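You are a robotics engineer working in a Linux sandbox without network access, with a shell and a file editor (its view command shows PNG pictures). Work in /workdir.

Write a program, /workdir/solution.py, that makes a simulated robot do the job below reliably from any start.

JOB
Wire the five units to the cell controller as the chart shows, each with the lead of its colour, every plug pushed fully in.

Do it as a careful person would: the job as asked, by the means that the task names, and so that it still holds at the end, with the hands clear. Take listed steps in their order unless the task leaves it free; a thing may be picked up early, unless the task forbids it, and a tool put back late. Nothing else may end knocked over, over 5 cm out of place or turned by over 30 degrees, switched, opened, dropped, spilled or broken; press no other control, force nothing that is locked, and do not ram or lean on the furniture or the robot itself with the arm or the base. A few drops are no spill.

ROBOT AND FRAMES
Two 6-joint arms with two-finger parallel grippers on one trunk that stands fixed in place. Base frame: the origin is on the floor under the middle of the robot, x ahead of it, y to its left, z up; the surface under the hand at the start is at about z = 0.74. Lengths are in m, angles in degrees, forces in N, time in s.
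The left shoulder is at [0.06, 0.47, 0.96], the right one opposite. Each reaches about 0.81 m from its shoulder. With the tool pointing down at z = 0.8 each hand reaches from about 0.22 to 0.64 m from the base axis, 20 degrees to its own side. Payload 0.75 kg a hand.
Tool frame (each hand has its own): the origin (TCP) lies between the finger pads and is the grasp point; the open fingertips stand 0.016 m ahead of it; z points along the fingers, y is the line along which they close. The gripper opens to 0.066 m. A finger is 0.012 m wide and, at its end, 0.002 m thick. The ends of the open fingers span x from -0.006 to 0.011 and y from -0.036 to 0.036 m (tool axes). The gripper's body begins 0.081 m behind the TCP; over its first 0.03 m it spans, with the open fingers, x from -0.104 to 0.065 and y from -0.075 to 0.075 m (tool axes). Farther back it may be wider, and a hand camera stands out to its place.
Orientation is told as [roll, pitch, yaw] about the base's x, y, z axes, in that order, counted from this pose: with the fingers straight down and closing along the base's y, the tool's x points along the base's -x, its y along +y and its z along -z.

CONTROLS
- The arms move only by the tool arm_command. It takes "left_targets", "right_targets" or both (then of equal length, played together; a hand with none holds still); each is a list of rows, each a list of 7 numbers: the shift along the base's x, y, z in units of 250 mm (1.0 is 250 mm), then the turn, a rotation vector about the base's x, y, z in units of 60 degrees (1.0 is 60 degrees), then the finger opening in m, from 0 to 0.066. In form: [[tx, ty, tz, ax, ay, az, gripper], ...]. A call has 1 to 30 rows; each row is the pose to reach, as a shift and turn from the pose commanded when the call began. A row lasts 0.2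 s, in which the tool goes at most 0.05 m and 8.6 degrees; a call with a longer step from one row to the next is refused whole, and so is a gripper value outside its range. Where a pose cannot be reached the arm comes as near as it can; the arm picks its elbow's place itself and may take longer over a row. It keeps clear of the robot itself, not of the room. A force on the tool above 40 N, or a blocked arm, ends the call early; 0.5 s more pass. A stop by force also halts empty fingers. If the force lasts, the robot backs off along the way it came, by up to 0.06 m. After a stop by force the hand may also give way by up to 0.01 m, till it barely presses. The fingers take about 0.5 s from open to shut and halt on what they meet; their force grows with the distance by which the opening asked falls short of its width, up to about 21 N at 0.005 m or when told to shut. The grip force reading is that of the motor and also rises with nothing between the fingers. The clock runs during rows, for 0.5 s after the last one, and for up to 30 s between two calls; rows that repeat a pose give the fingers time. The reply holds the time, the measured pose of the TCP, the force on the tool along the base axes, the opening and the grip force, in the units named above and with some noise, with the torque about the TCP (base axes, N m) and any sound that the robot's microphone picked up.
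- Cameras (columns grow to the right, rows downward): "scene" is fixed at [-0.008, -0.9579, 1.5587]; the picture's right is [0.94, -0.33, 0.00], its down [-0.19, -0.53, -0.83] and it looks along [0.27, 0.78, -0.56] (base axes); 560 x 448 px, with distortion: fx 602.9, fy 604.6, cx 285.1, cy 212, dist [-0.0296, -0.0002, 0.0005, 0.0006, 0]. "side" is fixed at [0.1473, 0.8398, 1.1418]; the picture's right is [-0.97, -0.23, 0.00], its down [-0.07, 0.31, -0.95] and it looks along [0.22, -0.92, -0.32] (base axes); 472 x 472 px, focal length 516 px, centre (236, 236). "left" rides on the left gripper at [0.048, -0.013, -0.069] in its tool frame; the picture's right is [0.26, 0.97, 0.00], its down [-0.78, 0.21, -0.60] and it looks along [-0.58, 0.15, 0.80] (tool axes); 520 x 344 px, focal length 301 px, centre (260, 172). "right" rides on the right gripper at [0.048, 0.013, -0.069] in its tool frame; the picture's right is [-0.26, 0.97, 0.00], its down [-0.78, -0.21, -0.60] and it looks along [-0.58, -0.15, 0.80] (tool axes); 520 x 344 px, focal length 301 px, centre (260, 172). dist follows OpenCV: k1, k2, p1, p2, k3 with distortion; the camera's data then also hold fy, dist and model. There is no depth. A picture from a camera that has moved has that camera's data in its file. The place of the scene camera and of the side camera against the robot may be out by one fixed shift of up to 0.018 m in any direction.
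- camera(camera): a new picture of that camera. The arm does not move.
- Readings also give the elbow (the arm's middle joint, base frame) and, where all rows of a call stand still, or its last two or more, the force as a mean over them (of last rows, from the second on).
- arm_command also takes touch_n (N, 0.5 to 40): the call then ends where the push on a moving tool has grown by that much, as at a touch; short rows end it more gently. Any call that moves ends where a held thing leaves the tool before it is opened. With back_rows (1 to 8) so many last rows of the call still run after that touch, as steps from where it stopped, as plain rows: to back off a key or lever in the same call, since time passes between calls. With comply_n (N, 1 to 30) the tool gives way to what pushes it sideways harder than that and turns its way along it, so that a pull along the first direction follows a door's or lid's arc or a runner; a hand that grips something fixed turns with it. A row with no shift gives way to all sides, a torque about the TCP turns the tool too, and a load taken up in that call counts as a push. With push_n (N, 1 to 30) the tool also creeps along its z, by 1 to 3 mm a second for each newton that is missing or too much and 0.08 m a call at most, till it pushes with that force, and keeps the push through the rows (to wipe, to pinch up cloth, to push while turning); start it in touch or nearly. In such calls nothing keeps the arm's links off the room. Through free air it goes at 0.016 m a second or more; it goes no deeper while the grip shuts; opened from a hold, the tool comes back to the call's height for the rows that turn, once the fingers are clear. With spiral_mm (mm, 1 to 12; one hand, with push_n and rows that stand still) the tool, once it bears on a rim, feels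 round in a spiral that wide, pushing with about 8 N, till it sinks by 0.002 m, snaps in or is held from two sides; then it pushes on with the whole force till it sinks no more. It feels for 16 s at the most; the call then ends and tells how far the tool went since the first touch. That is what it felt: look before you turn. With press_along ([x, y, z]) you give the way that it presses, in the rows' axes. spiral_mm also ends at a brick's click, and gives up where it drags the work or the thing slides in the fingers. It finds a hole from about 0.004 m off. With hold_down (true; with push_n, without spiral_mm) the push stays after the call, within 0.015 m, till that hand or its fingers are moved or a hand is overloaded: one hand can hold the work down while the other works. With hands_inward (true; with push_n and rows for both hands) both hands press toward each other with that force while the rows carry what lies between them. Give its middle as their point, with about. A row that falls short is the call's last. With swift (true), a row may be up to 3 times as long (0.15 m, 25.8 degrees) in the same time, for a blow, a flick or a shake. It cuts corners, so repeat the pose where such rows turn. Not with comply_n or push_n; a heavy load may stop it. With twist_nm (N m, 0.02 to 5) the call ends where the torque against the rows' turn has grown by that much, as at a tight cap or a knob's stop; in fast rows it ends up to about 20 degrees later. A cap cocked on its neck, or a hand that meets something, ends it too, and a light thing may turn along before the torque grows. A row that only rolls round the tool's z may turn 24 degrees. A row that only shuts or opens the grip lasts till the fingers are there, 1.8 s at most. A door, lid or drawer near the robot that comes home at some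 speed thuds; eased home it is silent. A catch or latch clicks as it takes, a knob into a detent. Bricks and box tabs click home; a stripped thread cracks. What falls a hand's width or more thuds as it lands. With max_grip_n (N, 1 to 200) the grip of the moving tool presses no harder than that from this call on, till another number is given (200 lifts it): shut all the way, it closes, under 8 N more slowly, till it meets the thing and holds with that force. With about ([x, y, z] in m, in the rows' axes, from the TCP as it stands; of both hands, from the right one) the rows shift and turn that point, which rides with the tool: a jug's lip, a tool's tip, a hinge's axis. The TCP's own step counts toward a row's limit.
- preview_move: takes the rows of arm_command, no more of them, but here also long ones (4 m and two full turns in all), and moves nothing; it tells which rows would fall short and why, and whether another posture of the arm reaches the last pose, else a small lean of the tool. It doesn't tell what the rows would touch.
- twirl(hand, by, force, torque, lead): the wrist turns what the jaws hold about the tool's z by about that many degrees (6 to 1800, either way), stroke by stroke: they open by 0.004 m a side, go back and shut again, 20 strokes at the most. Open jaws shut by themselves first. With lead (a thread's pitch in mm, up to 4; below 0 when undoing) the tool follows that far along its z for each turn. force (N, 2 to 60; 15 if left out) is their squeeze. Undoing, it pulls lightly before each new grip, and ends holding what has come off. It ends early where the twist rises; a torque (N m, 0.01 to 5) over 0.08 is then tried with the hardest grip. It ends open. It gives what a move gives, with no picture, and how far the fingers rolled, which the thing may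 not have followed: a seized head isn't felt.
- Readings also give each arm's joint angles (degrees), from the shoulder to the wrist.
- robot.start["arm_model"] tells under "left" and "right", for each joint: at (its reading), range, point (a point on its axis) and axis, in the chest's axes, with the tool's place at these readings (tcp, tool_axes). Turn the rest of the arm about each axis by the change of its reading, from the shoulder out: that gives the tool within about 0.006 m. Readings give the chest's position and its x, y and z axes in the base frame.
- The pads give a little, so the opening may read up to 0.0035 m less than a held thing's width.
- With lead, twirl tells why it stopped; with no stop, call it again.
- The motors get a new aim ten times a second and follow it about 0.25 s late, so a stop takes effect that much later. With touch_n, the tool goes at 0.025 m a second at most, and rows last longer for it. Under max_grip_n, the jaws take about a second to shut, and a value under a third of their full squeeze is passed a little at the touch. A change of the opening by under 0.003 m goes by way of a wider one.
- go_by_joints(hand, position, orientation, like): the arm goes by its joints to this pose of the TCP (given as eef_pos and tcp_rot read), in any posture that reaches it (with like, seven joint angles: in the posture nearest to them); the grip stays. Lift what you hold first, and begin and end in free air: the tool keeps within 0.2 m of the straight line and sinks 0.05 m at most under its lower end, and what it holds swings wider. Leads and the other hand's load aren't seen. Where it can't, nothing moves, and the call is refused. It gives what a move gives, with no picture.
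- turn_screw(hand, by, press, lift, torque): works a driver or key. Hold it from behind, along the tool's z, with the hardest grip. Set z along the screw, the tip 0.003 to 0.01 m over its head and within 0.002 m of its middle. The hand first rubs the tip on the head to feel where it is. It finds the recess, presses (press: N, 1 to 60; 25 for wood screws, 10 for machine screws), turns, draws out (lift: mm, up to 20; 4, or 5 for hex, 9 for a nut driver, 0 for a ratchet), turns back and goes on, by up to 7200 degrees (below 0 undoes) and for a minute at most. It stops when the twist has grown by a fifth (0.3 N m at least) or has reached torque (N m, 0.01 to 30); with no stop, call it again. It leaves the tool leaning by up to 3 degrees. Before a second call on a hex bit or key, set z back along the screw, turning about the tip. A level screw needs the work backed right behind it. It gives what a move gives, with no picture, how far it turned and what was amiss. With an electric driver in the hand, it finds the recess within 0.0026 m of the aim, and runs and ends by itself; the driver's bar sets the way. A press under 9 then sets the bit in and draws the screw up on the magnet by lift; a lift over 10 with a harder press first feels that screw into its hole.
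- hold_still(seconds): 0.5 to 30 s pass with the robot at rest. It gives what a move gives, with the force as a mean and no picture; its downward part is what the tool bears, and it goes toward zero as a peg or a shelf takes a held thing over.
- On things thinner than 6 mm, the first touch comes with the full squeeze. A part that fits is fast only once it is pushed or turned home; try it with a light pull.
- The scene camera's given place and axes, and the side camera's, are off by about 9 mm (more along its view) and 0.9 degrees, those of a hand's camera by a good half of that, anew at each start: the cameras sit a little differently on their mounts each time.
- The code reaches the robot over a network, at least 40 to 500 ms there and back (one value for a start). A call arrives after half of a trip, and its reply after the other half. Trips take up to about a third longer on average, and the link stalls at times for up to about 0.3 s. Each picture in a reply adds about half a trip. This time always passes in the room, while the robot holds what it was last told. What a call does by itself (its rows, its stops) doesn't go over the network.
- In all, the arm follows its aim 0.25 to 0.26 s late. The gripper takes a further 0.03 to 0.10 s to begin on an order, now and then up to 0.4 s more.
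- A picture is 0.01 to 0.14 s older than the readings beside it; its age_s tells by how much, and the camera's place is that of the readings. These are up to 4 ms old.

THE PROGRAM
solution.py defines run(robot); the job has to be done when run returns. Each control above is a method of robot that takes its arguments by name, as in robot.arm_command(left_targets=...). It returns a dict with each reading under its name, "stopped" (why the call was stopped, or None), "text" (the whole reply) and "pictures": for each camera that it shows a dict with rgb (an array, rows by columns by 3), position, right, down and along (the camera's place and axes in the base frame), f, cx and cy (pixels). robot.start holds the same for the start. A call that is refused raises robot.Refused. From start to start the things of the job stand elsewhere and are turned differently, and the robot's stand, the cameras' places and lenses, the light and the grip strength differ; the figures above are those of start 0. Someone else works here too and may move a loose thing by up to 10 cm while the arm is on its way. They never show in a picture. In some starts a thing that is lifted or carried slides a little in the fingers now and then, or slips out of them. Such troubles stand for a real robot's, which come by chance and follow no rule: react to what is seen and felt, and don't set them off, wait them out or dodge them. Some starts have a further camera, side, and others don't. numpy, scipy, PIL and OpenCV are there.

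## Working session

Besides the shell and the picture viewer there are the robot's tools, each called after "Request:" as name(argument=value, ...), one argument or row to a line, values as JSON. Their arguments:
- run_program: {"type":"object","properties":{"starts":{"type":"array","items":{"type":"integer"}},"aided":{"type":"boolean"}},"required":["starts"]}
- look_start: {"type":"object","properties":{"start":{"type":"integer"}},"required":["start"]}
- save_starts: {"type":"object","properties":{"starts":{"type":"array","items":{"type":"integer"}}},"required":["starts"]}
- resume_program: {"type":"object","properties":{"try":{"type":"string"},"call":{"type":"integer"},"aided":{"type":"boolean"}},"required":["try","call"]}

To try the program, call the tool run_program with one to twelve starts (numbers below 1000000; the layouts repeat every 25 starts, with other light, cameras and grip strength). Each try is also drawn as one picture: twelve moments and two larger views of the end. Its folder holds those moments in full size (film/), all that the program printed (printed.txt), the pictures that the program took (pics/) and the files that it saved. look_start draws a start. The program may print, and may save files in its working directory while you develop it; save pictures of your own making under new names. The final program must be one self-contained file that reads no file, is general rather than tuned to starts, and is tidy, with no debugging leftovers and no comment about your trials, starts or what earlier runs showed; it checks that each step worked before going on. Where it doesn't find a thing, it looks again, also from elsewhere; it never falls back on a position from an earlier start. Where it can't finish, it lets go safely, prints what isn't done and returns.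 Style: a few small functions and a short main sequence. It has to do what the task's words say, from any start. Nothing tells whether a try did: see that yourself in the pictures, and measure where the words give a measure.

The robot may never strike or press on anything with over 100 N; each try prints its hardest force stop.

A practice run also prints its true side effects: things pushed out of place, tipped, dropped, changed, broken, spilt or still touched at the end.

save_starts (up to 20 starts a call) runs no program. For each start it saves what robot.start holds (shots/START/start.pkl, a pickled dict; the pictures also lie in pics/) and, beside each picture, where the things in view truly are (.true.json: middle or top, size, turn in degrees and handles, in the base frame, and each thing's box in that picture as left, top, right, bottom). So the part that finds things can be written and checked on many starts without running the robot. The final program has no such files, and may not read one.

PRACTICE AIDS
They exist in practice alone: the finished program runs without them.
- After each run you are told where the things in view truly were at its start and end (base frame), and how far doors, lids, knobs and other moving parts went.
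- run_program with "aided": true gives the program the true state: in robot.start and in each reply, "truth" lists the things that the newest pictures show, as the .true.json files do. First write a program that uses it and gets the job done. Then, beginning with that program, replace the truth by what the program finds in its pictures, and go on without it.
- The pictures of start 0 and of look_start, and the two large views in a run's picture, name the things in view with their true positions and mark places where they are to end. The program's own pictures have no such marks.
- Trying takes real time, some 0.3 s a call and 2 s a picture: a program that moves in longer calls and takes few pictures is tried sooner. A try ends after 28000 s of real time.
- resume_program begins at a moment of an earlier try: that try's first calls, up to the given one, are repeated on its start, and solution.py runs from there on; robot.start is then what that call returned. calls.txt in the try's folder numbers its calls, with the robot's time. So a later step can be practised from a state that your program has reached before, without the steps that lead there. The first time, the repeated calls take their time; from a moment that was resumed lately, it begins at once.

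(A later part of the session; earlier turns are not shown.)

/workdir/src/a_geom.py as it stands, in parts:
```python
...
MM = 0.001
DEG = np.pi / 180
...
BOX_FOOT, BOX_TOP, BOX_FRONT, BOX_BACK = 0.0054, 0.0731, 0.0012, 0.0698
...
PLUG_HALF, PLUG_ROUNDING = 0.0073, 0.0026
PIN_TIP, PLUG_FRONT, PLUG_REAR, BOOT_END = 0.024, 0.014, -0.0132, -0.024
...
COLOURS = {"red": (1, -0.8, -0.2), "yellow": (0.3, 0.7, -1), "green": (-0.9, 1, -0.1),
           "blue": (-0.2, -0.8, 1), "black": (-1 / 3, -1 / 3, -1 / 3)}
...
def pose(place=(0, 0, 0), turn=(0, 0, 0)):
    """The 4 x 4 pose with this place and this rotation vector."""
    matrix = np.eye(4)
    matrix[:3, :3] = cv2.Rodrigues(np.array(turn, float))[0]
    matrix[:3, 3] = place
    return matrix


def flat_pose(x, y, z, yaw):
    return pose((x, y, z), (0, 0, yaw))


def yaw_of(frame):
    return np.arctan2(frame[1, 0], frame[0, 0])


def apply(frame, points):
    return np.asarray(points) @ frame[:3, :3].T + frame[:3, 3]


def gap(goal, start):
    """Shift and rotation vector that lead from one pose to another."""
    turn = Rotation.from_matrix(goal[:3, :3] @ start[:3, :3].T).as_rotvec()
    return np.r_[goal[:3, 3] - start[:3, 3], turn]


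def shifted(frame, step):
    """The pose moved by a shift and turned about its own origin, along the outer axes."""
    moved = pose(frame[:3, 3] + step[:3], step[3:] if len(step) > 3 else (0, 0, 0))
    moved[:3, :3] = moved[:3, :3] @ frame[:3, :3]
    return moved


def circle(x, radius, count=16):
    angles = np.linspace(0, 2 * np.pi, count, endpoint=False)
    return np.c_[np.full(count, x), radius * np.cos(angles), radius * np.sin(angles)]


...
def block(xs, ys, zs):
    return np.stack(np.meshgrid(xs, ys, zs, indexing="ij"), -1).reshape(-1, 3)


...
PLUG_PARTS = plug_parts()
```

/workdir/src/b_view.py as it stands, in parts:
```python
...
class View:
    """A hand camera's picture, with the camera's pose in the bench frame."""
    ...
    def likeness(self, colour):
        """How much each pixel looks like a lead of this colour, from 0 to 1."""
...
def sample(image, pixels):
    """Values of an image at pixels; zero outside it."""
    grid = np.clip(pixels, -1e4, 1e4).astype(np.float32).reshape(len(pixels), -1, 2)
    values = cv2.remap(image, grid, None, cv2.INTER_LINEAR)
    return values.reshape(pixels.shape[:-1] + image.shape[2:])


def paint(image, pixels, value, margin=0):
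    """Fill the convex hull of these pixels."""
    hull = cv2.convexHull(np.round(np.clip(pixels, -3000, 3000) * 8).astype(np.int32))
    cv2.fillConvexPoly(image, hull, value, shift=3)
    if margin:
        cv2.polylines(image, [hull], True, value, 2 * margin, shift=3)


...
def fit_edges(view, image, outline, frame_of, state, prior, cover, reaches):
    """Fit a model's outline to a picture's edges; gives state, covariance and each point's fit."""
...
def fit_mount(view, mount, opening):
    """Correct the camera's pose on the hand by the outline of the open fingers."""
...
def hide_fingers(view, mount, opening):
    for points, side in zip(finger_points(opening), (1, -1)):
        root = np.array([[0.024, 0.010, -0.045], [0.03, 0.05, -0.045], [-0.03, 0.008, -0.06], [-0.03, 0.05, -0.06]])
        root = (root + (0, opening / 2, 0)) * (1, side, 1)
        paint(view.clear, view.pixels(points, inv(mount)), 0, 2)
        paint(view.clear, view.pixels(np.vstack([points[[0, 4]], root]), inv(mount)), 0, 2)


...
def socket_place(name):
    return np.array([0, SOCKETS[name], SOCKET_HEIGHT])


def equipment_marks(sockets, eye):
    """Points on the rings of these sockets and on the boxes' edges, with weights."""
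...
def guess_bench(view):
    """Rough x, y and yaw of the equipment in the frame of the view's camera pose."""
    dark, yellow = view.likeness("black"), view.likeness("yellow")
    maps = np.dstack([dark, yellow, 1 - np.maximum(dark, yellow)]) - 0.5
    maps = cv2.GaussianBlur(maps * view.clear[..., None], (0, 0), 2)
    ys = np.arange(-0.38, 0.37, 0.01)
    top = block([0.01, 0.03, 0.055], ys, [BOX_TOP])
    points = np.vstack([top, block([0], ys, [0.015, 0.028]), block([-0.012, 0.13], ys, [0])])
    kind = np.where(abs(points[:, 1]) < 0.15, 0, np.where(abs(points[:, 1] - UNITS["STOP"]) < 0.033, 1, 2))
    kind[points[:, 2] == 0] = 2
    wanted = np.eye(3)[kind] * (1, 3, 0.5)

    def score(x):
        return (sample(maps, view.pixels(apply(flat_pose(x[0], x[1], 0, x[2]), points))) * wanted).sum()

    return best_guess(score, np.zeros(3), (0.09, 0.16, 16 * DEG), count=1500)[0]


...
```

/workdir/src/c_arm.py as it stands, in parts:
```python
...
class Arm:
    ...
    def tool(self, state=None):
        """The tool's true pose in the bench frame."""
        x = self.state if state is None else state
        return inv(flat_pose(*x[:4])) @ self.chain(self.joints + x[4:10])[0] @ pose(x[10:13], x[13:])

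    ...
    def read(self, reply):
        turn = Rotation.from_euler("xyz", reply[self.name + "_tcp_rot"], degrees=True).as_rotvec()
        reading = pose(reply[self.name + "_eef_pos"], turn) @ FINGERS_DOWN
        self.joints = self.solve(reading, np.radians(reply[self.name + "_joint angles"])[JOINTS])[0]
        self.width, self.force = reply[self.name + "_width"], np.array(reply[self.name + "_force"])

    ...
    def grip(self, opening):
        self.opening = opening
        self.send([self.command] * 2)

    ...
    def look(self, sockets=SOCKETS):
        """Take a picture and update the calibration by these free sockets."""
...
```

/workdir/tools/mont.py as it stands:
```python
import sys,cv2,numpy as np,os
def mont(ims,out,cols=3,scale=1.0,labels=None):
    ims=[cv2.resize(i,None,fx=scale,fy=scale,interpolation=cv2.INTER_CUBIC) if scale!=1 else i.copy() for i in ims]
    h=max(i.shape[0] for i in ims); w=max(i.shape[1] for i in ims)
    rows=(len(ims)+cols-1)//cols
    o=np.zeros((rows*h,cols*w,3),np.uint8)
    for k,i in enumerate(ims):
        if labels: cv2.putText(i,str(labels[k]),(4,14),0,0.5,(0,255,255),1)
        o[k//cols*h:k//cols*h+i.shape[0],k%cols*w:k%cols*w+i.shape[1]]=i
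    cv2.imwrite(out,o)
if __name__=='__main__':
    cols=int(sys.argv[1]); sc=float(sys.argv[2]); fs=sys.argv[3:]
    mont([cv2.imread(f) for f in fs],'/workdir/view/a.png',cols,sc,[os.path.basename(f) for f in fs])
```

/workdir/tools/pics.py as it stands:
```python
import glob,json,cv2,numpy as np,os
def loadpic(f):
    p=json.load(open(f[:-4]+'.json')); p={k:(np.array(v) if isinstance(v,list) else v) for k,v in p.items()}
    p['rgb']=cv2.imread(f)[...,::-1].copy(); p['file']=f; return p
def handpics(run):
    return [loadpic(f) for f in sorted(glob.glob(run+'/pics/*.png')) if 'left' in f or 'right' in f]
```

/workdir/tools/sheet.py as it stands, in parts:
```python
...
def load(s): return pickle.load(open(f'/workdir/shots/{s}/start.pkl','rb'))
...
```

View /workdir/view/a.png

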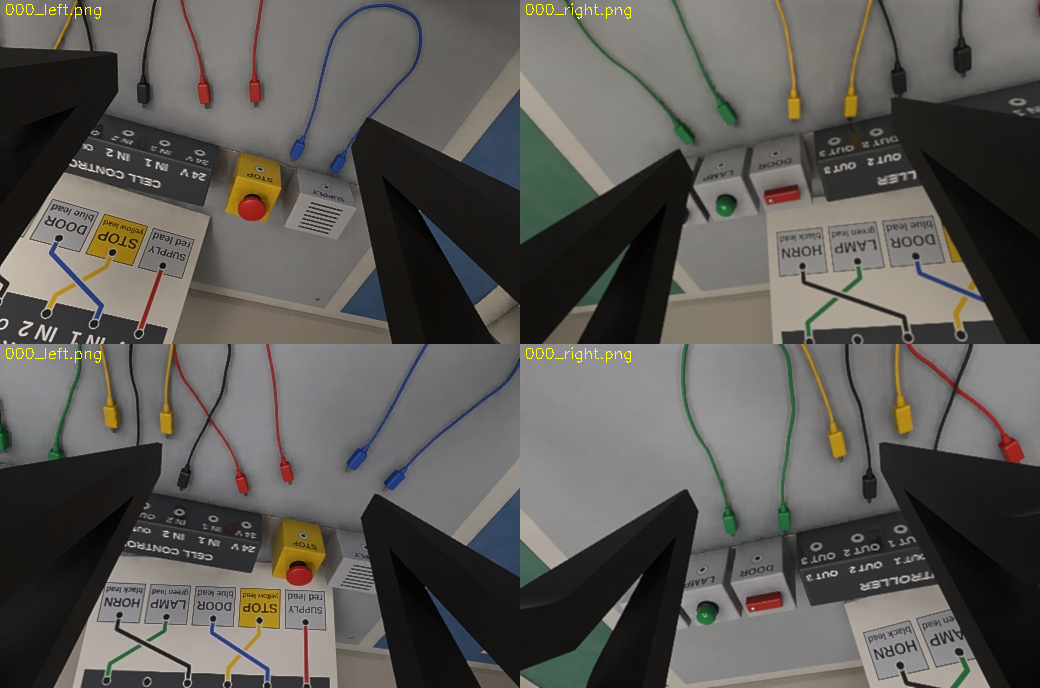

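```bash
cd /workdir && python tools/mont.py 3 0.8 runs/004_start0/pics/0{03,06,08,10,13,15,17,20,22,24,27,29}_left.png; cat runs/004_start0/solution.py | head -60; python -c "
import pickle
s=pickle.load(open('shots/0/start.pkl','rb')); print(s['arm_model']['left'])"
```

```text
import numpy as np, pickle, time
from scipy.spatial.transform import Rotation as Rot
R0=np.diag([-1.,1,-1])
def rot(rpy): return Rot.from_euler('xyz',rpy,degrees=True)
def run(robot):
    log=[('start',dict(robot.start))]
    cmd={h:(np.array(robot.start[h+'_eef_pos']),rot(robot.start[h+'_tcp_rot'])) for h in('left','right')}
    def go(h,p,rpy,g=0.066,step=0.04,pic=True,quiet=False):
        p0,r0=cmd[h]; p=np.array(p); r=rot(rpy)
        rv=(r*r0.inv()).as_rotvec(degrees=True); d=p-p0
        n=int(max(np.linalg.norm(d)/step,np.linalg.norm(rv)/7))+1
        rows=[[*(d*k/n/0.25),*(rv*k/n/60),g] for k in range(1,n+1)]
        rep=robot.arm_command(**{h+'_targets':[[float(x) for x in r_] for r_ in rows]})
        cmd[h]=(p,r)
        if not quiet: print(h[0],p,rpy,'->',np.round((rep[h+'_eef_pos']-p)*1000,1),rep[h+'_tcp_rot'],rep[h+'_force'],rep['stopped'] or '')
        e=dict(rep); e['cmd']=(h,p,rpy)
        if pic:
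            e['pictures']=robot.camera(camera=h)['pictures']
        log.append((h,e)); return rep
    go('right',[0.33,-0.35,1.0],[0,0,0],pic=False)
    for h,s in (('left',1),('right',-1)):
        for p,rpy,g in [([0.36,0.30,0.93],[0,0,0],.066),([0.36,0.2,0.93],[0,-15,0],.066),([0.38,0.1,0.90],[0,-15,0],.066),([0.40,0.0,0.88],[-15,-20,0],.066),
                      ([0.40,0.1,0.83],[0,-30,0],.066),([0.40,0.2,0.83],[0,-30,0],.04),([0.40,0.3,0.83],[0,-30,0],.03),([0.40,0.3,0.83],[0,-30,-25],.066),([0.40,0.25,0.83],[0,-10,25],.066),
                      ([0.45,0.25,0.80],[0,-30,0],.066),([0.45,0.12,0.80],[-20,-30,0],.066),([0.45,0.03,0.80],[-20,-30,0],.066),([0.38,0.15,0.82],[0,15,0],.066)]:
            rep=go(h,[p[0],s*p[1],p[2]],[s*rpy[0],rpy[1],s*rpy[2]],g)
        if s==1: print(rep['text'])
        P=np.array([0.44,0.12*s,0.81])
        go(h,P,[0,-30,0],pic=False)
        if s==1:
          for ax in range(3):
            for d in (2,2,2,2,-2,-2,-2,-2,-2,-2):
                P=P+np.eye(3)[ax]*d/1000; go(h,P,[0,-30,0],pic=False)
        go(h,[0.33,0.35*s,1.0],[0,0,0],pic=False)
    pickle.dump(log,open('log.pkl','wb'))
{'at': [49.56, 3.31, 0.0, 80.1, 0.06, 97.36, 49.53], 'range': [[-175.0, 175.0], [-104.0, 70.0], [0.0, 0.0], [2.0, 178.0], [-175.0, 175.0], [-105.0, 126.0], [-175.0, 175.0]], 'point': [[0.06, 0.47, -0.048], [0.06, 0.47, 0.0], [0.06, 0.47, 0.0], [0.1098, 0.4116, 0.2961], [0.2387, 0.2604, 0.319], [0.3031, 0.1848, 0.3305], [0.3021, 0.1858, 0.2257]], 'axis': [[0.0, 0.0, -1.0], [0.7611, 0.6487, 0.0], [0.0, 0.0, 0.0], [0.7611, 0.6487, 0.0], [-0.6444, 0.756, -0.1147], [0.7611, 0.6486, -0.001], [0.0094, -0.0096, 0.9999]], 'slides': [False, False, False, False, False, False, False], 'tcp': [0.3013, 0.1867, 0.1307], 'tool_axes': [[-1.0, -0.0002, 0.0086], [-0.0002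, 1.0, 0.0096], [-0.0086, 0.0096, -0.9999]]}
```

View /workdir/view/a.png

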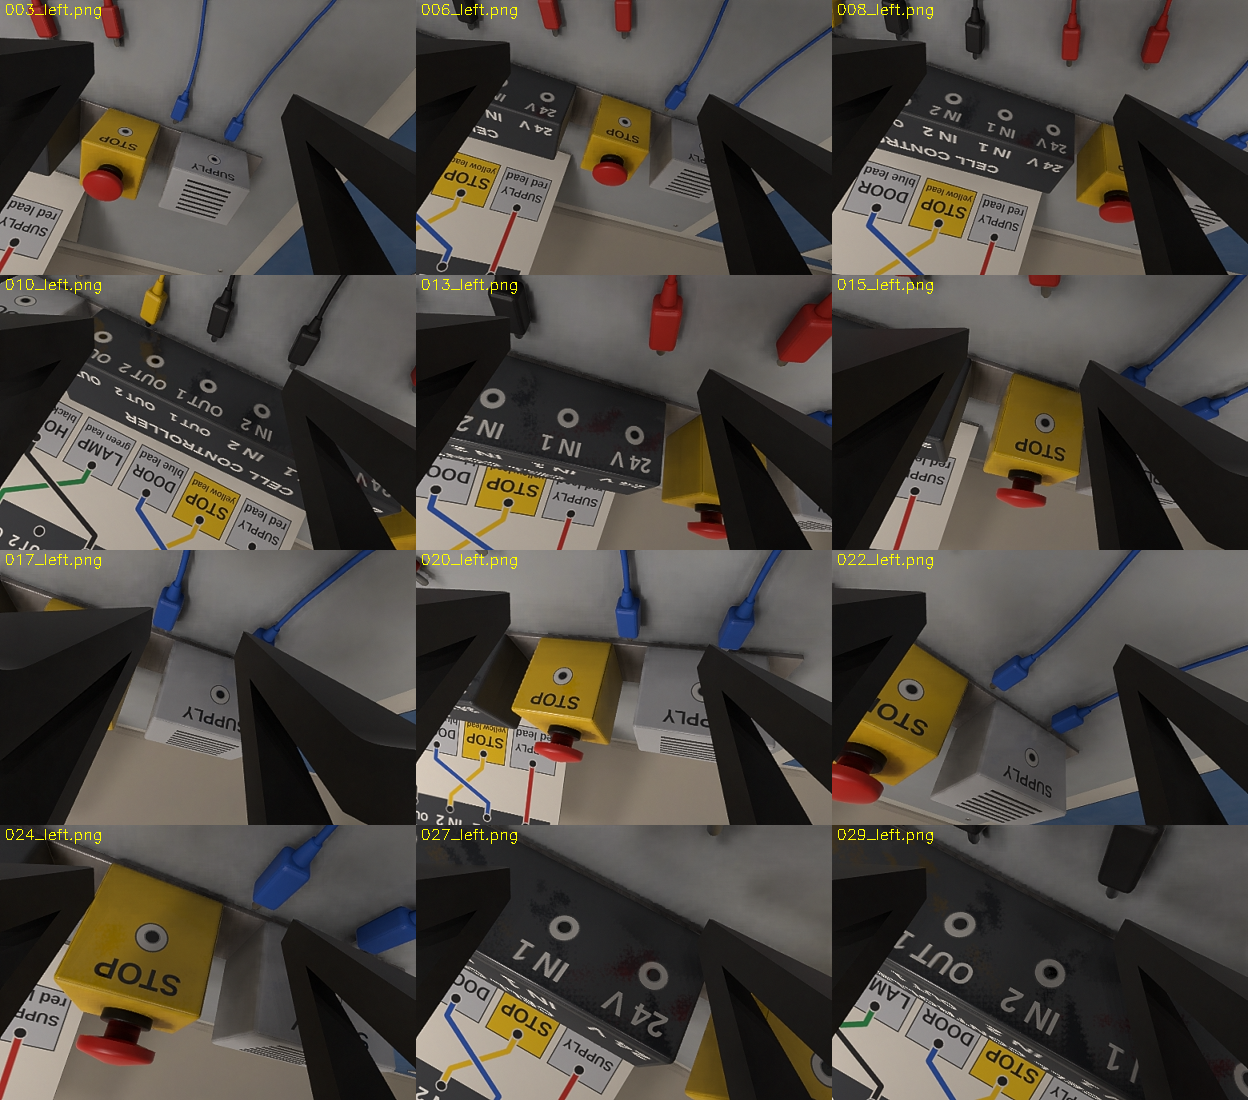

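```bash
cd /workdir && cat > src/b_plug.py <<'EOF'


# ---------------------------------------------------------------- plugs

def plug_outline(view, frame):
    """Points on a plug's outline as the camera sees it, their outward normals and weights."""
    hulls = [cv2.convexHull(np.float32(view.pixels(part, frame)), returnPoints=False)[:, 0] for part in PLUG_PARTS]
    points, normals = [], []
    for index, part in enumerate(PLUG_PARTS):
        corners = part[np.r_[hulls[index], hulls[index][0]]]
        pixels = view.pixels(corners, frame)
        lengths = np.r_[0, np.cumsum(norm(np.diff(pixels, axis=0), axis=1))]
        other = np.float32(view.pixels(PLUG_PARTS[1 - index][hulls[1 - index]], frame))
        for length in np.linspace(0, lengths[-1], (64, 24)[index], endpoint=False):
            k = np.searchsorted(lengths, length, "right") - 1
            share = (length - lengths[k]) / (lengths[k + 1] - lengths[k])
            along = (pixels[k + 1] - pixels[k]) / (lengths[k + 1] - lengths[k])
            point = corners[k] + share * (corners[k + 1] - corners[k])
            covered = cv2.pointPolygonTest(other, tuple(map(float, view.pixels(point, frame))), True) > -1
            if not covered and point[0] > BOOT_END + 0.001:
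                points.append(point)
                normals.append((along[1], -along[0]))
    points = np.array(points)
    return points, np.array(normals), np.where(points[:, 0] < PLUG_REAR, 0.5, 1.0)


def fit_plug(view, colour, guess, doubt, reach=0.003):
    """A plug's pose from its outline, and the share of the outline that fits.

    doubt tells how far the guess may be off, along and about the plug's own axes.
    """
    def frame_of(x):
        return inv(view.camera) @ guess @ pose(x[:3], x[3:])

    wide = int(np.clip(reach * view.focal / norm(frame_of(np.zeros(6))[:3, 3]), 3, 14))
    state, _, fit = fit_edges(
        view, view.rgb @ np.float32(COLOURS[colour]), lambda frame: plug_outline(view, frame), frame_of,
        np.zeros(6), np.zeros(6), np.diag(np.square(doubt)), (wide, wide // 2 + 1, 3, 2, 2))
    return guess @ pose(state[:3], state[3:]), fit.sum() / max(len(fit), 30)


def lying_plugs(view, colour):
    """The plugs of a colour that lie on the table in this view, as (pose, score), best first."""
    usable = view.clear.copy()
    paint(usable, view.pixels(block((0, 0.3), (-0.385, 0.368), (0, BOX_TOP))), 0)
    signs = (2 * view.likeness(colour) - 1) * usable
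    xs, ys = np.arange(-0.42, 0.05, MM), np.arange(-0.6, 0.6, MM)
    plan = sample(signs, view.pixels(block(xs, ys, [PLUG_HALF])).reshape(len(xs), -1, 2))
    blobs = cv2.blur(plan, (11, 11)) - 0.7 * np.maximum(cv2.blur(plan, (61, 61)) + 0.3, 0)
    blobs[-50:] = blobs[:50] = blobs[:, -50:] = blobs[:, :50] = -1
    plugs = []
    for _ in range(4):
        row, column = np.unravel_index(blobs.argmax(), blobs.shape)
        if blobs[row, column] < 0.45:
            break
        patch = plan[row - 50:row + 51, column - 50:column + 51]
        plug, score = match_plug(view, patch, np.array([xs[row], ys[column], PLUG_HALF]))
        cv2.circle(blobs, (int(column), int(row)), 14, -1, -1)
        if score > 0.45 and all(norm(gap(plug, other)[:3]) > 0.013 for other, _ in plugs):
            plug, fit = fit_plug(view, colour, plug, LYING_DOUBT)
            plugs.append((plug, min(score, fit + 0.15)))
    return sorted((item for item in plugs if item[1] > 0.45), key=lambda item: -item[1])


def match_plug(view, patch, middle):
    """The best pose of a plug in a patch of a plan view of the table, and its score."""
    eye, best = view.camera[:3, 3], (None, -np.inf)
    lead = np.vstack([circle(BOOT_END, 0.002), circle(BOOT_END - 0.008, 0.002)])
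    for yaw in np.arange(0, 360, 7.5) * DEG:
        shape = np.zeros((71, 71), np.float32)
        for part in (*PLUG_PARTS, lead):
            rays = apply(flat_pose(*middle, yaw), part) - eye
            flat = eye + rays * (middle[2] - eye[2]) / rays[:, 2:] - middle
            paint(shape, flat[:, 1::-1] / MM + 35, 1)
        rim = cv2.dilate(shape, np.ones((9, 9))) - shape
        scores = cv2.matchTemplate(patch, (shape - 0.3 * rim) / (shape + 0.3 * rim).sum(), cv2.TM_CCORR)
        if scores.max() > best[1]:
            row, column = np.unravel_index(scores.argmax(), scores.shape)
            best = flat_pose(*middle + np.array([row - 15, column - 15, 0]) * MM, yaw), scores.max()
    return best
EOF
cat >> src/a_geom.py <<'EOF'
LYING_DOUBT = (0.005, 0.005, 0.0007, 2 * DEG, 2 * DEG, 10 * DEG)
EOF
sed -i 's/(0.09, 0.16, 16 \* DEG), count=1500/(0.09, 0.16, 7 * DEG), count=1500/' src/b_view.py
cat > tools/lib.py <<'EOF'
import sys,pickle,time,json,glob,os; sys.path.insert(0,'tools')
from mont import mont
from pics import *
exec(''.join(open(f).read() for f in sorted(glob.glob('src/[a-y]_*.py'))))
np.set_printoptions(precision=1,suppress=True,linewidth=200)
class R: pass
def show(v,k=1):
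    im=np.clip(v.rgb[...,::-1]*130*(.6+.4*v.clear[...,None])+30*(1-v.clear[...,None])*[1,0,0],0,255).astype('u1')
    return cv2.resize(im,None,fx=k,fy=k,interpolation=cv2.INTER_CUBIC) if k!=1 else np.ascontiguousarray(im)
def dots(im,px,k=1,c=(255,0,255),r=1):
    for u in px:
        if np.abs(u).max()<5000: cv2.circle(im,tuple((((u+.5)*k-.5)*16).round().astype(int).tolist()),r*16,c,-1,cv2.LINE_AA,4)
def drawplug(im,v,p,k=1,c=(255,255,0)):
    f=inv(v.camera)@p; dots(im,v.pixels(plug_outline(v,f)[0],f),k,c); dots(im,v.pixels(np.array([[PIN_TIP,0,0]]),f),k,(0,0,255),2)
EOF
cat > tools/t2.py <<'EOF'
exec(open('tools/lib.py').read())
ims=[]; out={}
for s in range(25):
    r=R(); r.start=pickle.load(open(f'shots/{s}/start.pkl','rb'))
    for h in('left','right'):
        t=time.time(); a=Arm(r,h); p=r.start['pictures'][h]; a.white=np.median(p['rgb'][:70,150:370].reshape(-1,3),0)
        v=View(p,a.white); m0=a.mount; a.mount,f=fit_mount(v,a.mount,.066)
        hide_fingers(v,a.mount,.066); v.camera=a.tool()@a.mount
        g=guess_bench(v); a.state[[0,1,3]]+=g
        a.picture=lambda:p; v=a.look(); out[s,h]=(v.__dict__,a.state)
pickle.dump(out,open('view/views.pkl','wb'))
EOF
cat > tools/t3.py <<'EOF'
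exec(open('tools/lib.py').read())
ims=[]; out=pickle.load(open('view/views.pkl','rb'))
for (s,h),(d,x) in out.items():
    v=View.__new__(View); v.__dict__=d; t=time.time()
    tr=[q for q in json.load(open(f'shots/{s}/pics/000_{h}.true.json'))['things'] if 'plug' in q['name']]
    im=show(v); txt=''
    for c in COLOURS:
        for p,sc in lying_plugs(v,c):
            drawplug(im,v,p); b=flat_pose(*x[:4])@p
            T=[q for q in tr if q['name'].startswith(c)]
            if T:
                q=min(T,key=lambda q:norm(b[:2,3]-q['centre'][:2])); txt+=' %s%.2f(%d,%d,%d)'%(c[:3],sc,*((b[:2,3]-q['centre'][:2])*1000),(yaw_of(b)/DEG-q['yaw']-90+180)%360-180)
            else: txt+=' %s?%.2f'%(c[:3],sc)
    print(s,h[0],len(v.seen),len(tr),txt,round(time.time()-t,1))
    ims.append(im)
mont(ims[:25],'view/a.png',5,.75); mont(ims[25:],'view/b.png',5,.75)
EOF
python tools/t2.py && python tools/t3.py
```

```text
0 l 5 10  red0.87(6,0,0) red0.78(6,0,0) blu0.78(7,1,2) blu0.69(7,1,1) bla0.84(6,0,0) 1.7
0 r 5 10  yel0.87(-1,1,1) yel0.68(-3,1,3) gre0.66(0,0,2) gre0.64(2,1,2) bla0.85(-5,1,1) bla0.83(-7,0,1) 2.2
1 l 4 10  red0.90(2,5,3) red0.88(-3,5,4) yel0.87(13,9,4) blu0.88(-17,4,3) blu0.86(-13,5,4) bla0.71(9,5,5) 2.0
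1 r 4 10  red0.67(13,-6,-2) yel0.88(2,-6,-1) yel0.62(5,-7,-1) gre0.70(-1,-8,-4) gre0.56(-4,-6,0) bla0.84(5,-5,-3) bla0.83(9,-5,-2) 2.0
2 l 4 10  red0.87(-10,-6,-3) red0.85(-6,-8,-2) yel0.88(-25,-13,-3) blu0.88(-3,-5,-2) blu0.73(0,-3,-4) bla0.78(-15,-12,-3) 2.2
2 r 6 10  red0.88(-11,1,2) red0.80(-9,0,1) yel0.89(-2,1,0) yel0.71(0,0,2) gre0.71(1,-1,0) gre0.62(3,0,2) bla0.82(-6,2,1) 2.1
3 l 3 10  red0.89(-14,-6,-1) red0.72(-13,-7,0) yel0.90(-20,-13,-1) yel0.76(-18,-10,-1) blu0.83(-10,-6,0) blu0.70(-9,-5,-1) 1.9
3 r 5 10  red0.82(3,-3,0) yel0.84(1,-2,0) yel0.67(2,-2,0) gre0.72(-1,-3,0) gre0.65(-1,-3,0) bla0.72(1,-4,0) 1.9
4 l 4 10  red0.87(0,10,3) red0.86(-4,11,5) blu0.87(-7,10,3) blu0.87(-13,8,5) bla0.82(12,8,4) 1.9
4 r 5 10  yel0.77(0,-5,-1) yel0.72(-1,-5,0) gre0.62(-1,-5,-3) bla0.82(-1,-4,0) bla0.77(0,-4,0) 1.9
5 l 3 10  red0.90(-9,1,0) red0.77(-10,1,0) yel0.89(-12,0,0) blu0.89(-6,4,-2) blu0.89(-7,4,-2) bla0.86(-12,0,-1) bla0.79(-12,0,0) 2.2
5 r 3 10  red0.90(38,-11,-4) red0.67(32,-10,-4) yel0.85(17,-12,-3) yel0.84(9,-11,-5) gre0.85(-4,-10,-6) gre0.82(1,-14,-5) bla0.73(19,-6,-4) 2.2
6 l 4 10  red0.88(-5,4,0) red0.82(-4,4,0) yel0.73(-2,3,1) yel0.68(-2,3,1) blu0.88(-5,5,0) blu0.88(-6,5,1) bla0.83(-3,4,0) 2.4
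6 r 5 10  red0.69(6,-5,-1) yel0.87(3,-4,-1) yel0.78(5,-3,-1) gre0.76(1,-5,-2) gre0.63(0,-5,-2) bla0.78(3,-5,0) 1.8
7 l 4 10  red0.88(9,-3,0) red0.77(9,-3,0) blu0.68(9,-3,1) 1.3
7 r 5 10  red0.89(20,0,-2) yel0.86(1,-1,-5) yel0.71(-2,0,-3) gre0.73(-10,3,-4) gre0.65(-6,5,-3) bla0.81(10,-1,-3) 1.7
8 l 5 10  red0.89(-7,13,8) red0.88(0,13,7) yel0.46(21,22,6) blu0.76(-14,12,8) bla0.83(15,21,6) bla0.82(7,24,6) 1.8
8 r 4 10  yel0.73(3,-2,-1) gre0.66(0,-1,-2) gre0.63(0,-2,-1) 1.3
9 l 5 10  red0.68(3,1,2) blu0.87(-2,1,3) blu0.82(-4,-1,2) 1.3
9 r 4 10  yel0.92(0,1,0) yel0.75(0,1,0) gre0.75(-1,1,0) gre0.74(0,0,-2) bla0.76(2,0,-1) bla0.57(1,1,-1) 1.9
10 l 5 10  red0.90(3,1,0) red0.89(2,0,-1) blu0.84(4,3,0) blu0.67(5,4,0) bla0.47(1,2,-12) 1.6
10 r 3 10  yel0.89(4,-7,-2) yel0.75(8,-8,0) gre0.78(3,-3,-4) bla0.64(16,-13,-1) bla0.60(13,-10,-2) 2.0
11 l 4 10  red0.79(-2,5,3) red0.78(-3,5,2) blu0.90(-3,4,1) blu0.89(-5,5,1) bla0.84(0,4,1) bla0.49(-1,3,1) 1.8
11 r 4 10  yel0.86(-1,-9,-1) yel0.71(0,-9,-1) gre0.88(-2,-7,-1) gre0.79(-5,-7,-1) bla0.77(8,-7,-2) 1.8
12 l 4 10  red0.87(-2,-1,1) red0.77(0,-1,2) blu0.88(-8,0,3) 1.5
12 r 5 10  red0.67(-7,-3,2) red0.58(-6,-5,0) yel0.76(-7,-6,0) yel0.74(-8,-7,-1) gre0.57(-5,-7,1) gre0.53(-7,-7,0) bla0.75(-7,-6,1) 2.1
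13 l 5 10  red0.89(6,-11,0) red0.66(9,-12,0) yel0.85(-1,-7,-3) blu0.83(12,-14,0) blu0.63(14,-15,2) 1.6
13 r 4 10  red0.73(0,6,0) yel0.88(2,6,1) yel0.87(3,5,0) gre0.68(5,5,1) bla0.78(2,7,0) bla0.47(2,6,1) 2.3
14 l 3 10  red0.81(-4,-3,0) red0.68(-7,-3,0) blu0.74(-12,-2,2) blu0.60(-10,0,3) bla0.83(-1,-2,1) bla0.83(-2,-2,1) 1.9
14 r 4 10  yel0.89(-5,9,3) yel0.70(0,9,2) gre0.64(4,9,2) gre0.49(-106,-157,178) bla0.82(-12,6,3) bla0.82(-9,7,3) 1.9
15 l 3 10  red0.89(1,2,0) red0.88(0,3,0) yel0.80(1,4,0) blu0.75(1,2,1) bla0.81(1,1,0) bla0.49(-6,4,-1) 2.2
15 r 4 10  yel0.89(5,1,-1) yel0.87(8,1,-1) gre0.87(3,2,-1) gre0.86(0,4,-2) bla0.82(13,1,-1) bla0.79(16,1,-1) 2.0
16 l 4 10  red0.88(0,9,1) red0.88(0,9,0) yel0.88(0,11,0) yel0.80(0,11,0) blu0.86(0,10,0) blu0.85(0,10,0) bla0.83(1,8,0) bla0.58(0,8,0) 2.1
16 r 2 10  yel0.87(2,5,0) gre0.67(1,4,-1) gre0.66(1,5,0) bla0.73(4,5,0) bla0.70(3,5,0) 1.6
17 l 3 10  red0.84(16,25,-2) red0.76(11,23,-2) yel0.62(-3,30,-1) yel0.46(-6,36,-3) bla0.57(2,22,-2) 1.5
17 r 6 10  red0.88(11,-9,-2) yel0.87(0,-8,-1) yel0.87(2,-9,-1) gre0.85(-4,-10,-2) gre0.72(-6,-8,-3) bla0.82(3,-11,-1) 2.0
18 l 5 10  red0.90(-1,-2,-3) red0.86(2,-4,-3) yel0.66(-13,0,-4) yel0.55(-19,0,-4) blu0.84(9,-4,-3) blu0.70(15,-1,-3) bla0.83(-12,-4,-4) bla0.81(-6,-2,-4) 2.2
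18 r 5 10  red0.91(-1,-3,0) yel0.90(-2,-4,0) yel0.90(-2,-3,0) gre0.85(-3,-5,0) gre0.84(-4,-4,0) bla0.82(-1,-4,0) bla0.67(-2,-4,0) 2.2
19 l 4 10  red0.88(1,-4,-2) red0.77(3,-4,0) yel0.55(-6,-4,-4) blu0.70(5,-3,0) 1.7
19 r 5 10  red0.86(-6,3,0) yel0.85(0,2,2) yel0.81(0,3,1) gre0.69(2,1,2) gre0.66(3,0,0) bla0.80(-2,3,1) 2.0
20 l 4 10  red0.78(0,0,0) red0.67(0,0,0) blu0.74(1,1,-1) bla0.85(0,0,0) 1.3
20 r 4 10  yel0.89(0,4,1) yel0.68(-2,5,3) gre0.80(0,5,2) gre0.66(2,3,0) bla0.79(-4,3,2) bla0.76(-7,3,2) 1.8
21 l 4 10  red0.87(-11,-8,-5) red0.58(-17,-10,-5) yel0.49(-30,-14,-4) blu0.87(9,-13,-4) blu0.85(4,-16,-6) 1.9
21 r 5 10  red0.88(3,-6,0) red0.87(4,-6,-1) yel0.84(1,-8,-1) yel0.69(0,-9,1) gre0.84(-1,-9,0) gre0.79(0,-8,0) bla0.82(2,-8,-1) 2.3
22 l 4 10  red0.86(1,-10,-2) red0.80(5,-11,0) yel0.60(-8,-6,-2) blu0.83(9,-7,-2) blu0.80(12,-5,0) bla0.80(-1,-11,-3) bla0.46(-279,324,84) 2.1
22 r 6 10  red0.52(-7,-8,0) yel0.89(-10,-8,0) yel0.87(-11,-9,0) gre0.73(-14,-10,1) gre0.71(-13,-9,1) 1.3
23 l 4 10  red0.90(0,2,0) red0.86(0,1,1) yel0.89(2,1,0) blu0.86(-2,3,3) blu0.85(-1,2,1) bla0.82(0,1,0) bla0.80(0,2,0) 2.2
23 r 1 10  yel0.91(19,-4,-4) yel0.90(13,-5,-4) gre0.89(10,-12,-5) gre0.82(2,-10,-6) 2.0
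24 l 5 10  red0.90(0,3,0) red0.87(-1,4,2) yel0.71(2,2,0) blu0.87(-2,3,0) blu0.76(-2,3,1) 1.6
24 r 4 10  red0.83(2,0,-1) yel0.88(-2,-2,-1) yel0.82(-1,-2,0) gre0.84(-4,-4,0) gre0.70(-6,-3,-4) bla0.68(0,-4,0) 2.2
```

```bash
cd /workdir && cat > tools/build.sh <<'EOF'
#!/bin/bash
# usage: build.sh [extra files]
cd /workdir; cat src/[a-y]_*.py "$@" > solution.py; python -m py_compile solution.py && wc -l solution.py
EOF
chmod +x tools/build.sh; mkdir -p dev; cat > dev/t1.py <<'EOF'


import pickle
np.set_printoptions(precision=1,suppress=True,linewidth=200)
U=np.r_[[1000]*3,[1/DEG]*3]
def six(T): return gap(T,np.eye(4))*U
def grasp(pitch):
    R=pose(turn=(0,-pitch,0))@FINGERS_DOWN
    low=(R[:3,:3]@FINGER[1])[2]
    R[:3,3]=(-0.003,0,0.0015-low-PLUG_HALF)
    return R
def run(robot):
    log=[]
    a=Arm(robot,'left'); p=robot.start['pictures']['left']
    a.white=np.median(p['rgb'][:70,150:370].reshape(-1,3),0)
    v=View(p,a.white); a.mount,f=fit_mount(v,a.mount,.066)
    hide_fingers(v,a.mount,.066); v.camera=a.tool()@a.mount
    a.state[[0,1,3]]+=guess_bench(v)
    cam=robot.camera; last={}
    def camera(camera):
        r=cam(camera=camera); last['t']=[(t['centre'],t['yaw'],t['tilt']) for t in r.get('truth',[]) if t['name']=='red plug']; return r
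    robot.camera=camera
    def look(tag):
        t0=a.tool(); v=a.look(); print(tag,'seen',len(v.seen),'corr',gap(a.tool(),t0)*U,'w %.1f'%(a.width*1000),'F',a.force,last['t']); log.append((tag,dict(v.__dict__),a.tool())); return v
    def move(*g,**k):
        ok=a.move(*g,**k); print('   move',ok,gap(a.tool(),g[-1])*U,'slack',a.slack/DEG,'F',a.force)
    try:
        v=look('start'); P=max((p for p,s in lying_plugs(v,'red')),key=lambda p:-p[1,3]); print(six(P))
        G=grasp(30*DEG); a.opening=.03
        move(P@pose((-.035,0,.12))@G,P@pose((-.035,0,.035))@G)
        v=look('hover'); P=min((p for p,s in lying_plugs(v,'red')),key=lambda p:norm(gap(p,P)[:3])); print(six(P))
        P=flat_pose(*P[:3,3],yaw_of(P))
        move(P@pose((-.0,0,.02))@G,P@pose((0,0,.006))@G,pace=.012)
        v=look('low'); P,f=fit_plug(v,'red',P,LYING_DOUBT); print(six(P),f)
        P=flat_pose(*P[:3,3],yaw_of(P))
        move(P@G,pace=.005); move(P@G,pace=.005)
        v=look('down'); P,f=fit_plug(v,'red',P,LYING_DOUBT); print(six(P),f)
        H=inv(a.tool())@P; print('H',six(G@H))
        a.grip(0.0)
        HD=(.003,.001,.002,2*DEG,5*DEG,2*DEG)
        def held(v,H):
            P,f=fit_plug(v,'red',a.tool()@H,HD); H=inv(a.tool())@P; print('  H',six(G@H),'P',six(P),round(f,2)); log[-1]+=(P,); return H
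        H=held(look('shut'),H)
        S=lambda d: pose(socket_place('24 V')+(-PIN_TIP-d,0,0))
        move(shifted(a.tool(),np.array([-.01,0,.06])))
        H=held(look('up'),H)
        move(shifted(S(.03),np.array([0,0,.02]))@inv(H),S(.03)@inv(H))
        H=held(look('30'),H)
        move(S(.012)@inv(H),pace=.008)
        H=held(look('12'),H)
        move(S(.004)@inv(H),pace=.005);move(S(.003)@inv(H),pace=.005)
        H=held(look('3'),H)
        for d in (0,-.003,-.006,-.009,-.012,-.015,-.018):
            move(S(d)@inv(H),pace=.003,learn=False)
            H2=held(look('d%g'%d),H)
        a.slack*=0+1
        move(a.tool(),learn=False)
        a.grip(.03); v=look('open')
        move(shifted(a.tool(),np.array([-.03,0,.02])))
        v=look('away'); P,f=fit_plug(v,'red',S(-.01),(.005,.001,.001,.1,.03,.03)); print(six(P),f); log[-1]+=(P,)
    finally:
        pickle.dump(log,open('log.pkl','wb'))
EOF
tools/build.sh dev/t1.py
```

```text
637 solution.py
```

Request:
run_program(
  starts=[0],
  aided=true,
)

```text
start 0: the program ran to its end; ended at 69 s after 56 calls; force stops 1, the hardest at 40 N; side effects: none; picture: runs/006_start0/film.png
truly, at the start (base frame, m): blue lead middle [0.335, 0.336, 0.743]; blue plug middle [0.468, 0.364, 0.747], turned -93.0 degrees; blue plug middle [0.464, 0.294, 0.747], turned -93.0 degrees; red lead middle [0.285, 0.129, 0.743]; red plug middle [0.397, 0.206, 0.747], turned -70.0 degrees; red plug middle [0.421, 0.14, 0.747], turned -70.0 degrees; black lead middle [0.319, 0.011, 0.743]; black plug middle [0.446, 0.06, 0.747], turned -83.0 degrees; black plug middle [0.454, -0.009, 0.747], turned -88.0 degrees; yellow lead middle [0.334, -0.071, 0.743]; yellow plug middle [0.47, -0.067, 0.747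], turned -102.0 degrees; yellow plug middle [0.454, -0.135, 0.747], turned -103.0 degrees; green lead middle [0.319, -0.281, 0.743]; green plug middle [0.441, -0.22, 0.747], turned -79.0 degrees; green plug middle [0.455, -0.289, 0.747], turned -79.0 degrees; wiring chart middle [0.722, -0.021, 0.873], turned -94.0 degrees
truly, at the end (base frame, m): blue lead middle [0.335, 0.336, 0.743]; blue plug middle [0.468, 0.364, 0.747], turned -93.0 degrees; blue plug middle [0.464, 0.294, 0.747], turned -93.0 degrees; red lead middle [0.324, 0.126, 0.747]; red plug middle [0.475, 0.155, 0.779], turned -89.0 degrees; red plug middle [0.421, 0.14, 0.747], turned -70.0 degrees; black lead middle [0.319, 0.011, 0.743]; black plug middle [0.446, 0.06, 0.747], turned -83.0 degrees; black plug middle [0.454, -0.009, 0.747], turned -88.0 degrees; yellow lead middle [0.334, -0.071, 0.743]; yellow plug middle [0.47, -0.067, 0.747], turned -102.0 degrees; yellow plug middle [0.454, -0.135, 0.747], turned -103.0 degrees; green lead middle [0.319, -0.281, 0.743]; green plug middle [0.441, -0.22, 0.747], turned -79.0 degrees; green plug middle [0.455, -0.289, 0.747], turned -79.0 degrees; wiring chart middle [0.722, -0.021, 0.873], turned -94.0 degrees
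 9.9]
d-0.003 seen 0 corr [ 0.  -0.2 -0.1 -0.1  0.   0. ] w 14.1 F [-19.3   9.6   9.6] [([0.473, 0.154, 0.78], -89.0, 92), ([0.421, 0.14, 0.747], -70.0, 90)]
  H [-1.6 -0.3  0.7 -1.4  1.6  0.8] P [-25.7 124.5  41.3  -0.1   0.3   0.7] 0.57
   move True [-6.9 -1.  -2.3  0.3  0.9  0.2] slack [ 0.1 -0.1 -1.7  0.7  1.  -0.7] F [-24.3  15.6   9.2]
d-0.006 seen 0 corr [ 0.2  0.1 -0.6  0.   0.   0.1] w 14.3 F [-23.9  15.4  10.4] [([0.473, 0.153, 0.777], -88.0, 98), ([0.421, 0.14, 0.747], -70.0, 90)]
  H [-2.4 -0.2  1.5 -1.3 -3.4  1.6] P [-25.8 124.3  39.6   0.1  -4.2   1.6] 0.61
   move True [-6.7  0.2 -3.5  0.2  0.9  0.4] slack [ 0.1 -0.1 -1.7  0.7  1.  -0.7] F [-24.4  17.2  10.2]
d-0.009 seen 0 corr [ 0.3  0.  -0.5  0.   0.   0.1] w 14.3 F [-22.6  16.5   9.8] [([0.476, 0.154, 0.777], -88.0, 103), ([0.421, 0.14, 0.747], -70.0, 90)]
  H [-2.9 -0.3  2.  -2.2 -7.5  1.2] P [-23.1 125.3  38.9  -0.8  -8.2   1.4] 0.55
   move True [-8.3  0.4 -4.8  0.3  1.2  0.6] slack [ 0.1 -0.1 -1.7  0.7  1.  -0.7] F [-27.6  19.3  10.1]
d-0.012 seen 0 corr [ 0.3 -0.1 -0.4 -0.  -0.   0. ] w 14.4 F [-27.   17.3   9.7] [([0.477, 0.154, 0.776], -88.0, 106), ([0.421, 0.14, 0.747], -70.0, 90)]
  H [-3.3 -0.3  2.4 -1.5 -7.8  1.7] P [-22.1 125.4  38.1  -0.1  -8.3   1.9] 0.58
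   move True [-10.6   0.   -5.5   0.4   1.6   0.6] slack [ 0.1 -0.1 -1.7  0.7  1.  -0.7] F [-30.9  19.8  10.1]
d-0.015 seen 0 corr [ 0.3  0.  -0.4  0.1 -0.   0. ] w 14.4 F [-28.7  18.2   8.9] [([0.477, 0.154, 0.775], -88.0, 108), ([0.421, 0.14, 0.747], -70.0, 90)]
  H [-3.8 -0.3  2.6 -1.5 -8.6  2. ] P [-21.9 125.2  37.7   0.1  -8.8   2.3] 0.52
   move False [-12.6   0.2  -6.6   0.5   1.8   0.8] slack [ 0.1 -0.1 -1.7  0.7  1.  -0.7] F [ 0.7 -2.2  2.7]
d-0.018 seen 0 corr [-0.1  0.   0.1 -0.  -0.1 -0.1] w 14.4 F [ 1.3 -2.3  1.3] [([0.477, 0.154, 0.774], -88.0, 111), ([0.421, 0.14, 0.747], -70.0, 90)]
  H [-4.2 -0.3  2.8 -1.4 -9.4  1.9] P [-21.8 125.4  37.3   0.3  -9.4   2.3] 0.55
   move True [-0.   0.1 -0.   0.1  0.   0. ] slack [ 0.1 -0.1 -1.7  0.7  1.  -0.7] F [-0.2 -0.5  1.7]
open seen 0 corr [ 0.1 -0.1  0.1 -0.1  0.  -0. ] w 30.0 F [-1.8  2.2 -0.1] [([0.475, 0.155, 0.779], -89.0, 99), ([0.421, 0.14, 0.747], -70.0, 90)]
   move True [ 0.6  0.3 -2.  -0.  -0.  -0.3] slack [ 0.2 -0.4 -1.8  0.9  1.5 -0.7] F [10.4 -9.9 -6.2]
away seen 0 corr [-0.6  0.7  0.6  0.  -0.   0. ] w 30.0 F [ 9.2 -9.5 -7. ] [([0.475, 0.155, 0.779], -89.0, 99), ([0.421, 0.14, 0.747], -70.0, 90)]
[-14.8 125.3  41.7  -3.1  -0.1   0.7] 0.3508294584857948
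```

```bash
cd /workdir && head -40 runs/006_start0/printed.txt; cat > tools/sl.py <<'EOF'
exec(open('tools/lib.py').read())
log=pickle.load(open(sys.argv[1]+'/log.pkl','rb')); ims=[]
for e in log:
    v=View.__new__(View); v.__dict__=e[1]; im=show(v)
    dots(im,v.pixels(equipment_marks(v.seen,v.camera[:3,3])[0][:,:3]))
    if len(e)>3: drawplug(im,v,e[3])
    ims.append(im)
mont(ims,'view/a.png',4,.9,[e[0] for e in log])
EOF
python tools/sl.py runs/006_start0
```

```text
start seen 5 corr [15.9 17.2 -1.1 -2.6  1.7  0.4] w 66.0 F [ 2.7 -3.1  2.9] [([0.397, 0.206, 0.747], -70.0, 90), ([0.421, 0.14, 0.747], -70.0, 90)]
[-74.7 110.    7.3  -0.3   0.1  20.4]
   move True [-4.2  4.8 -4.4  0.7  0.3 -0.5] slack [ 0.   0.1 -1.4  0.5  0.5 -0.3] F [ 2.5 -4.8  3.9]
hover seen 1 corr [ 2.7  4.6 -0.1  0.7  0.3  0.5] w 30.0 F [ 0.9 -4.   4.4] [([0.397, 0.206, 0.747], -70.0, 90), ([0.421, 0.14, 0.747], -70.0, 90)]
[-98.9 177.2   7.4  -0.4   0.2  19.6]
   move True [ 2.1 -4.   2.1 -0.5 -0.7 -0.1] slack [-0.1  0.1 -1.   1.3  0.6 -1.2] F [-0.3 -1.1  4.8]
low seen 1 corr [-1.  -0.5 -0.2 -0.1 -0.1 -0.2] w 30.0 F [-0.9  0.4  4.9] [([0.397, 0.206, 0.747], -70.0, 90), ([0.421, 0.14, 0.747], -70.0, 90)]
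[-101.8  175.5    7.8   -0.9   -1.    18.8] 0.6061590207651082
   move True [-1.6  2.8 -1.7  0.4  0.2 -0.2] slack [-0.1  0.1 -1.5  1.7  0.6 -1.3] F [ 1.3 -3.8  4.9]
   move True [-1.2  1.  -0.4  0.2  0.2  0.2] slack [-0.1  0.1 -1.6  1.3  0.4 -1. ] F [-3.   5.5 -3.5]
down seen 1 corr [ 0.2 -0.8  0.6 -0.1 -0.1 -0.1] w 30.0 F [-2.4  4.6 -3.6] [([0.397, 0.206, 0.747], -70.0, 90), ([0.421, 0.14, 0.747], -70.0, 90)]
[-102.9  175.4    8.    -0.1    0.6   19.5] 0.5215559534781765
H [-0.2 -0.3  0.  -0.1  0.5  0.7]
shut seen 1 corr [-0.1 -0.2  0.3 -0.1 -0.  -0.1] w 14.1 F [ 0.2  1.  -0.5] [([0.397, 0.205, 0.748], -70.0, 90), ([0.421, 0.14, 0.747], -70.0, 90)]
  H [-1.2 -0.3  0.4 -0.7  1.5  0.2] P [-103.5  174.     9.4   -1.     1.3   19.1] 0.5
   move True [ 0.7 -3.   3.2 -0.7 -0.1 -0.2] slack [-0.1  0.5 -1.3  0.8  0.7 -0.6] F [ 8.  -8.7 -6.7]
up seen 1 corr [-0.6  0.2  0.4  0.   0.   0.1] w 14.1 F [ 7.4 -9.4 -6.4] [([0.386, 0.202, 0.811], -70.0, 90), ([0.421, 0.14, 0.747], -70.0, 90)]
  H [-1.  -0.4  0.4 -0.8  2.1 -0.1] P [-113.3  171.1   73.    -2.     2.    18.7] 0.68
   move True [-5.   6.2 -8.   1.2  1.2  0. ] slack [-0.1  0.1 -2.1  0.2  0.5  0.2] F [-6.3  8.   5.2]
30 seen 1 corr [ 1.1 -0.1 -0.9  0.  -0.   0.1] w 14.1 F [-7.2  7.1  4.4] [([0.441, 0.161, 0.771], -89.0, 91), ([0.421, 0.14, 0.747], -70.0, 90)]
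  H [-1.4 -0.3  0.7 -0.8  1.9  0.3] P [-58.4 131.4  33.1   1.3   0.8   0.5] 0.71
   move True [ 2.9 -1.9  1.4 -0.7 -0.5  0.5] slack [-0.  -0.1 -1.7  0.7  0.6 -0.8] F [-8.9 11.1  4.6]
12 seen 0 corr [ 0.3 -0.3  0.2 -0.1  0.   0. ] w 14.1 F [-9.5  8.5  4.5] [([0.466, 0.152, 0.781], -89.0, 92), ([0.421, 0.14, 0.747], -70.0, 90)]
  H [-1.5 -0.4  0.7 -1.   1.9  0.2] P [-32.8 122.6  43.4  -1.   -0.5   0.3] 0.7
   move True [ 0.4 -0.2 -0.6 -0.2  0.  -0.1] slack [ 0.1 -0.1 -1.7  0.6  0.9 -0.8] F [-10.3  11.6   3.3]
   move True [-0.1 -0.1 -0.3 -0.   0.  -0.1] slack [ 0.1 -0.1 -1.7  0.7  1.  -0.7] F [-4.5  3.8  0.8]
3 seen 0 corr [ 0.2 -0.1  0.2 -0.1  0.  -0.1] w 14.1 F [-2.8  3.9  0.1] [([0.472, 0.154, 0.78], -89.0, 92), ([0.421, 0.14, 0.747], -70.0, 90)]
  H [-1.5 -0.4  0.7 -1.1  1.7  0.2] P [-26.8 124.8  41.6  -0.2  -0.2  -0.1] 0.51
   move True [-2.1 -0.1 -0.2  0.2  0.2 -0.2] slack [ 0.1 -0.1 -1.7  0.7  1.  -0.7] F [-15.1  11.8   6. ]
d0 seen 0 corr [ 0.1 -0.   0.1  0.   0.1  0.1] w 14.1 F [-14.6  11.    5.2] [([0.472, 0.154, 0.78], -89.0, 91), ([0.421, 0.14, 0.747], -70.0, 90)]
  H [-1.6 -0.4  0.9 -1.1  2.2  0.2] P [-26.2 124.9  41.7   0.2   0.8  -0.2] 0.56
   move True [-4.6 -0.4 -0.3  0.3  0.4  0. ] slack [ 0.1 -0.1 -1.7  0.7  1.  -0.7] F [-18.2  11.5   9.9]
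d-0.003 seen 0 corr [ 0.  -0.2 -0.1 -0.1  0.   0. ] w 14.1 F [-19.3   9.6   9.6] [([0.473, 0.154, 0.78], -89.0, 92), ([0.421, 0.14, 0.747], -70.0, 90)]
  H [-1.6 -0.3  0.7 -1.4  1.6  0.8] P [-25.7 124.5  41.3  -0.1   0.3   0.7] 0.57
   move True [-6.9 -1.  -2.3  0.3  0.9  0.2] slack [ 0.1 -0.1 -1.7  0.7  1.  -0.7] F [-24.3  15.6   9.2]
d-0.006 seen 0 corr [ 0.2  0.1 -0.6  0.   0.   0.1] w 14.3 F [-23.9  15.4  10.4] [([0.473, 0.153, 0.777], -88.0, 98), ([0.421, 0.14, 0.747], -70.0, 90)]
  H [-2.4 -0.2  1.5 -1.3 -3.4  1.6] P [-25.8 124.3  39.6   0.1  -4.2   1.6] 0.61
   move True [-6.7  0.2 -3.5  0.2  0.9  0.4] slack [ 0.1 -0.1 -1.7  0.7  1.  -0.7] F [-24.4  17.2  10.2]
d-0.009 seen 0 corr [ 0.3  0.  -0.5  0.   0.   0.1] w 14.3 F [-22.6  16.5   9.8] [([0.476, 0.154, 0.777], -88.0, 103), ([0.421, 0.14, 0.747], -70.0, 90)]
  H [-2.9 -0.3  2.  -2.2 -7.5  1.2] P [-23.1 125.3  38.9  -0.8  -8.2   1.4] 0.55
```

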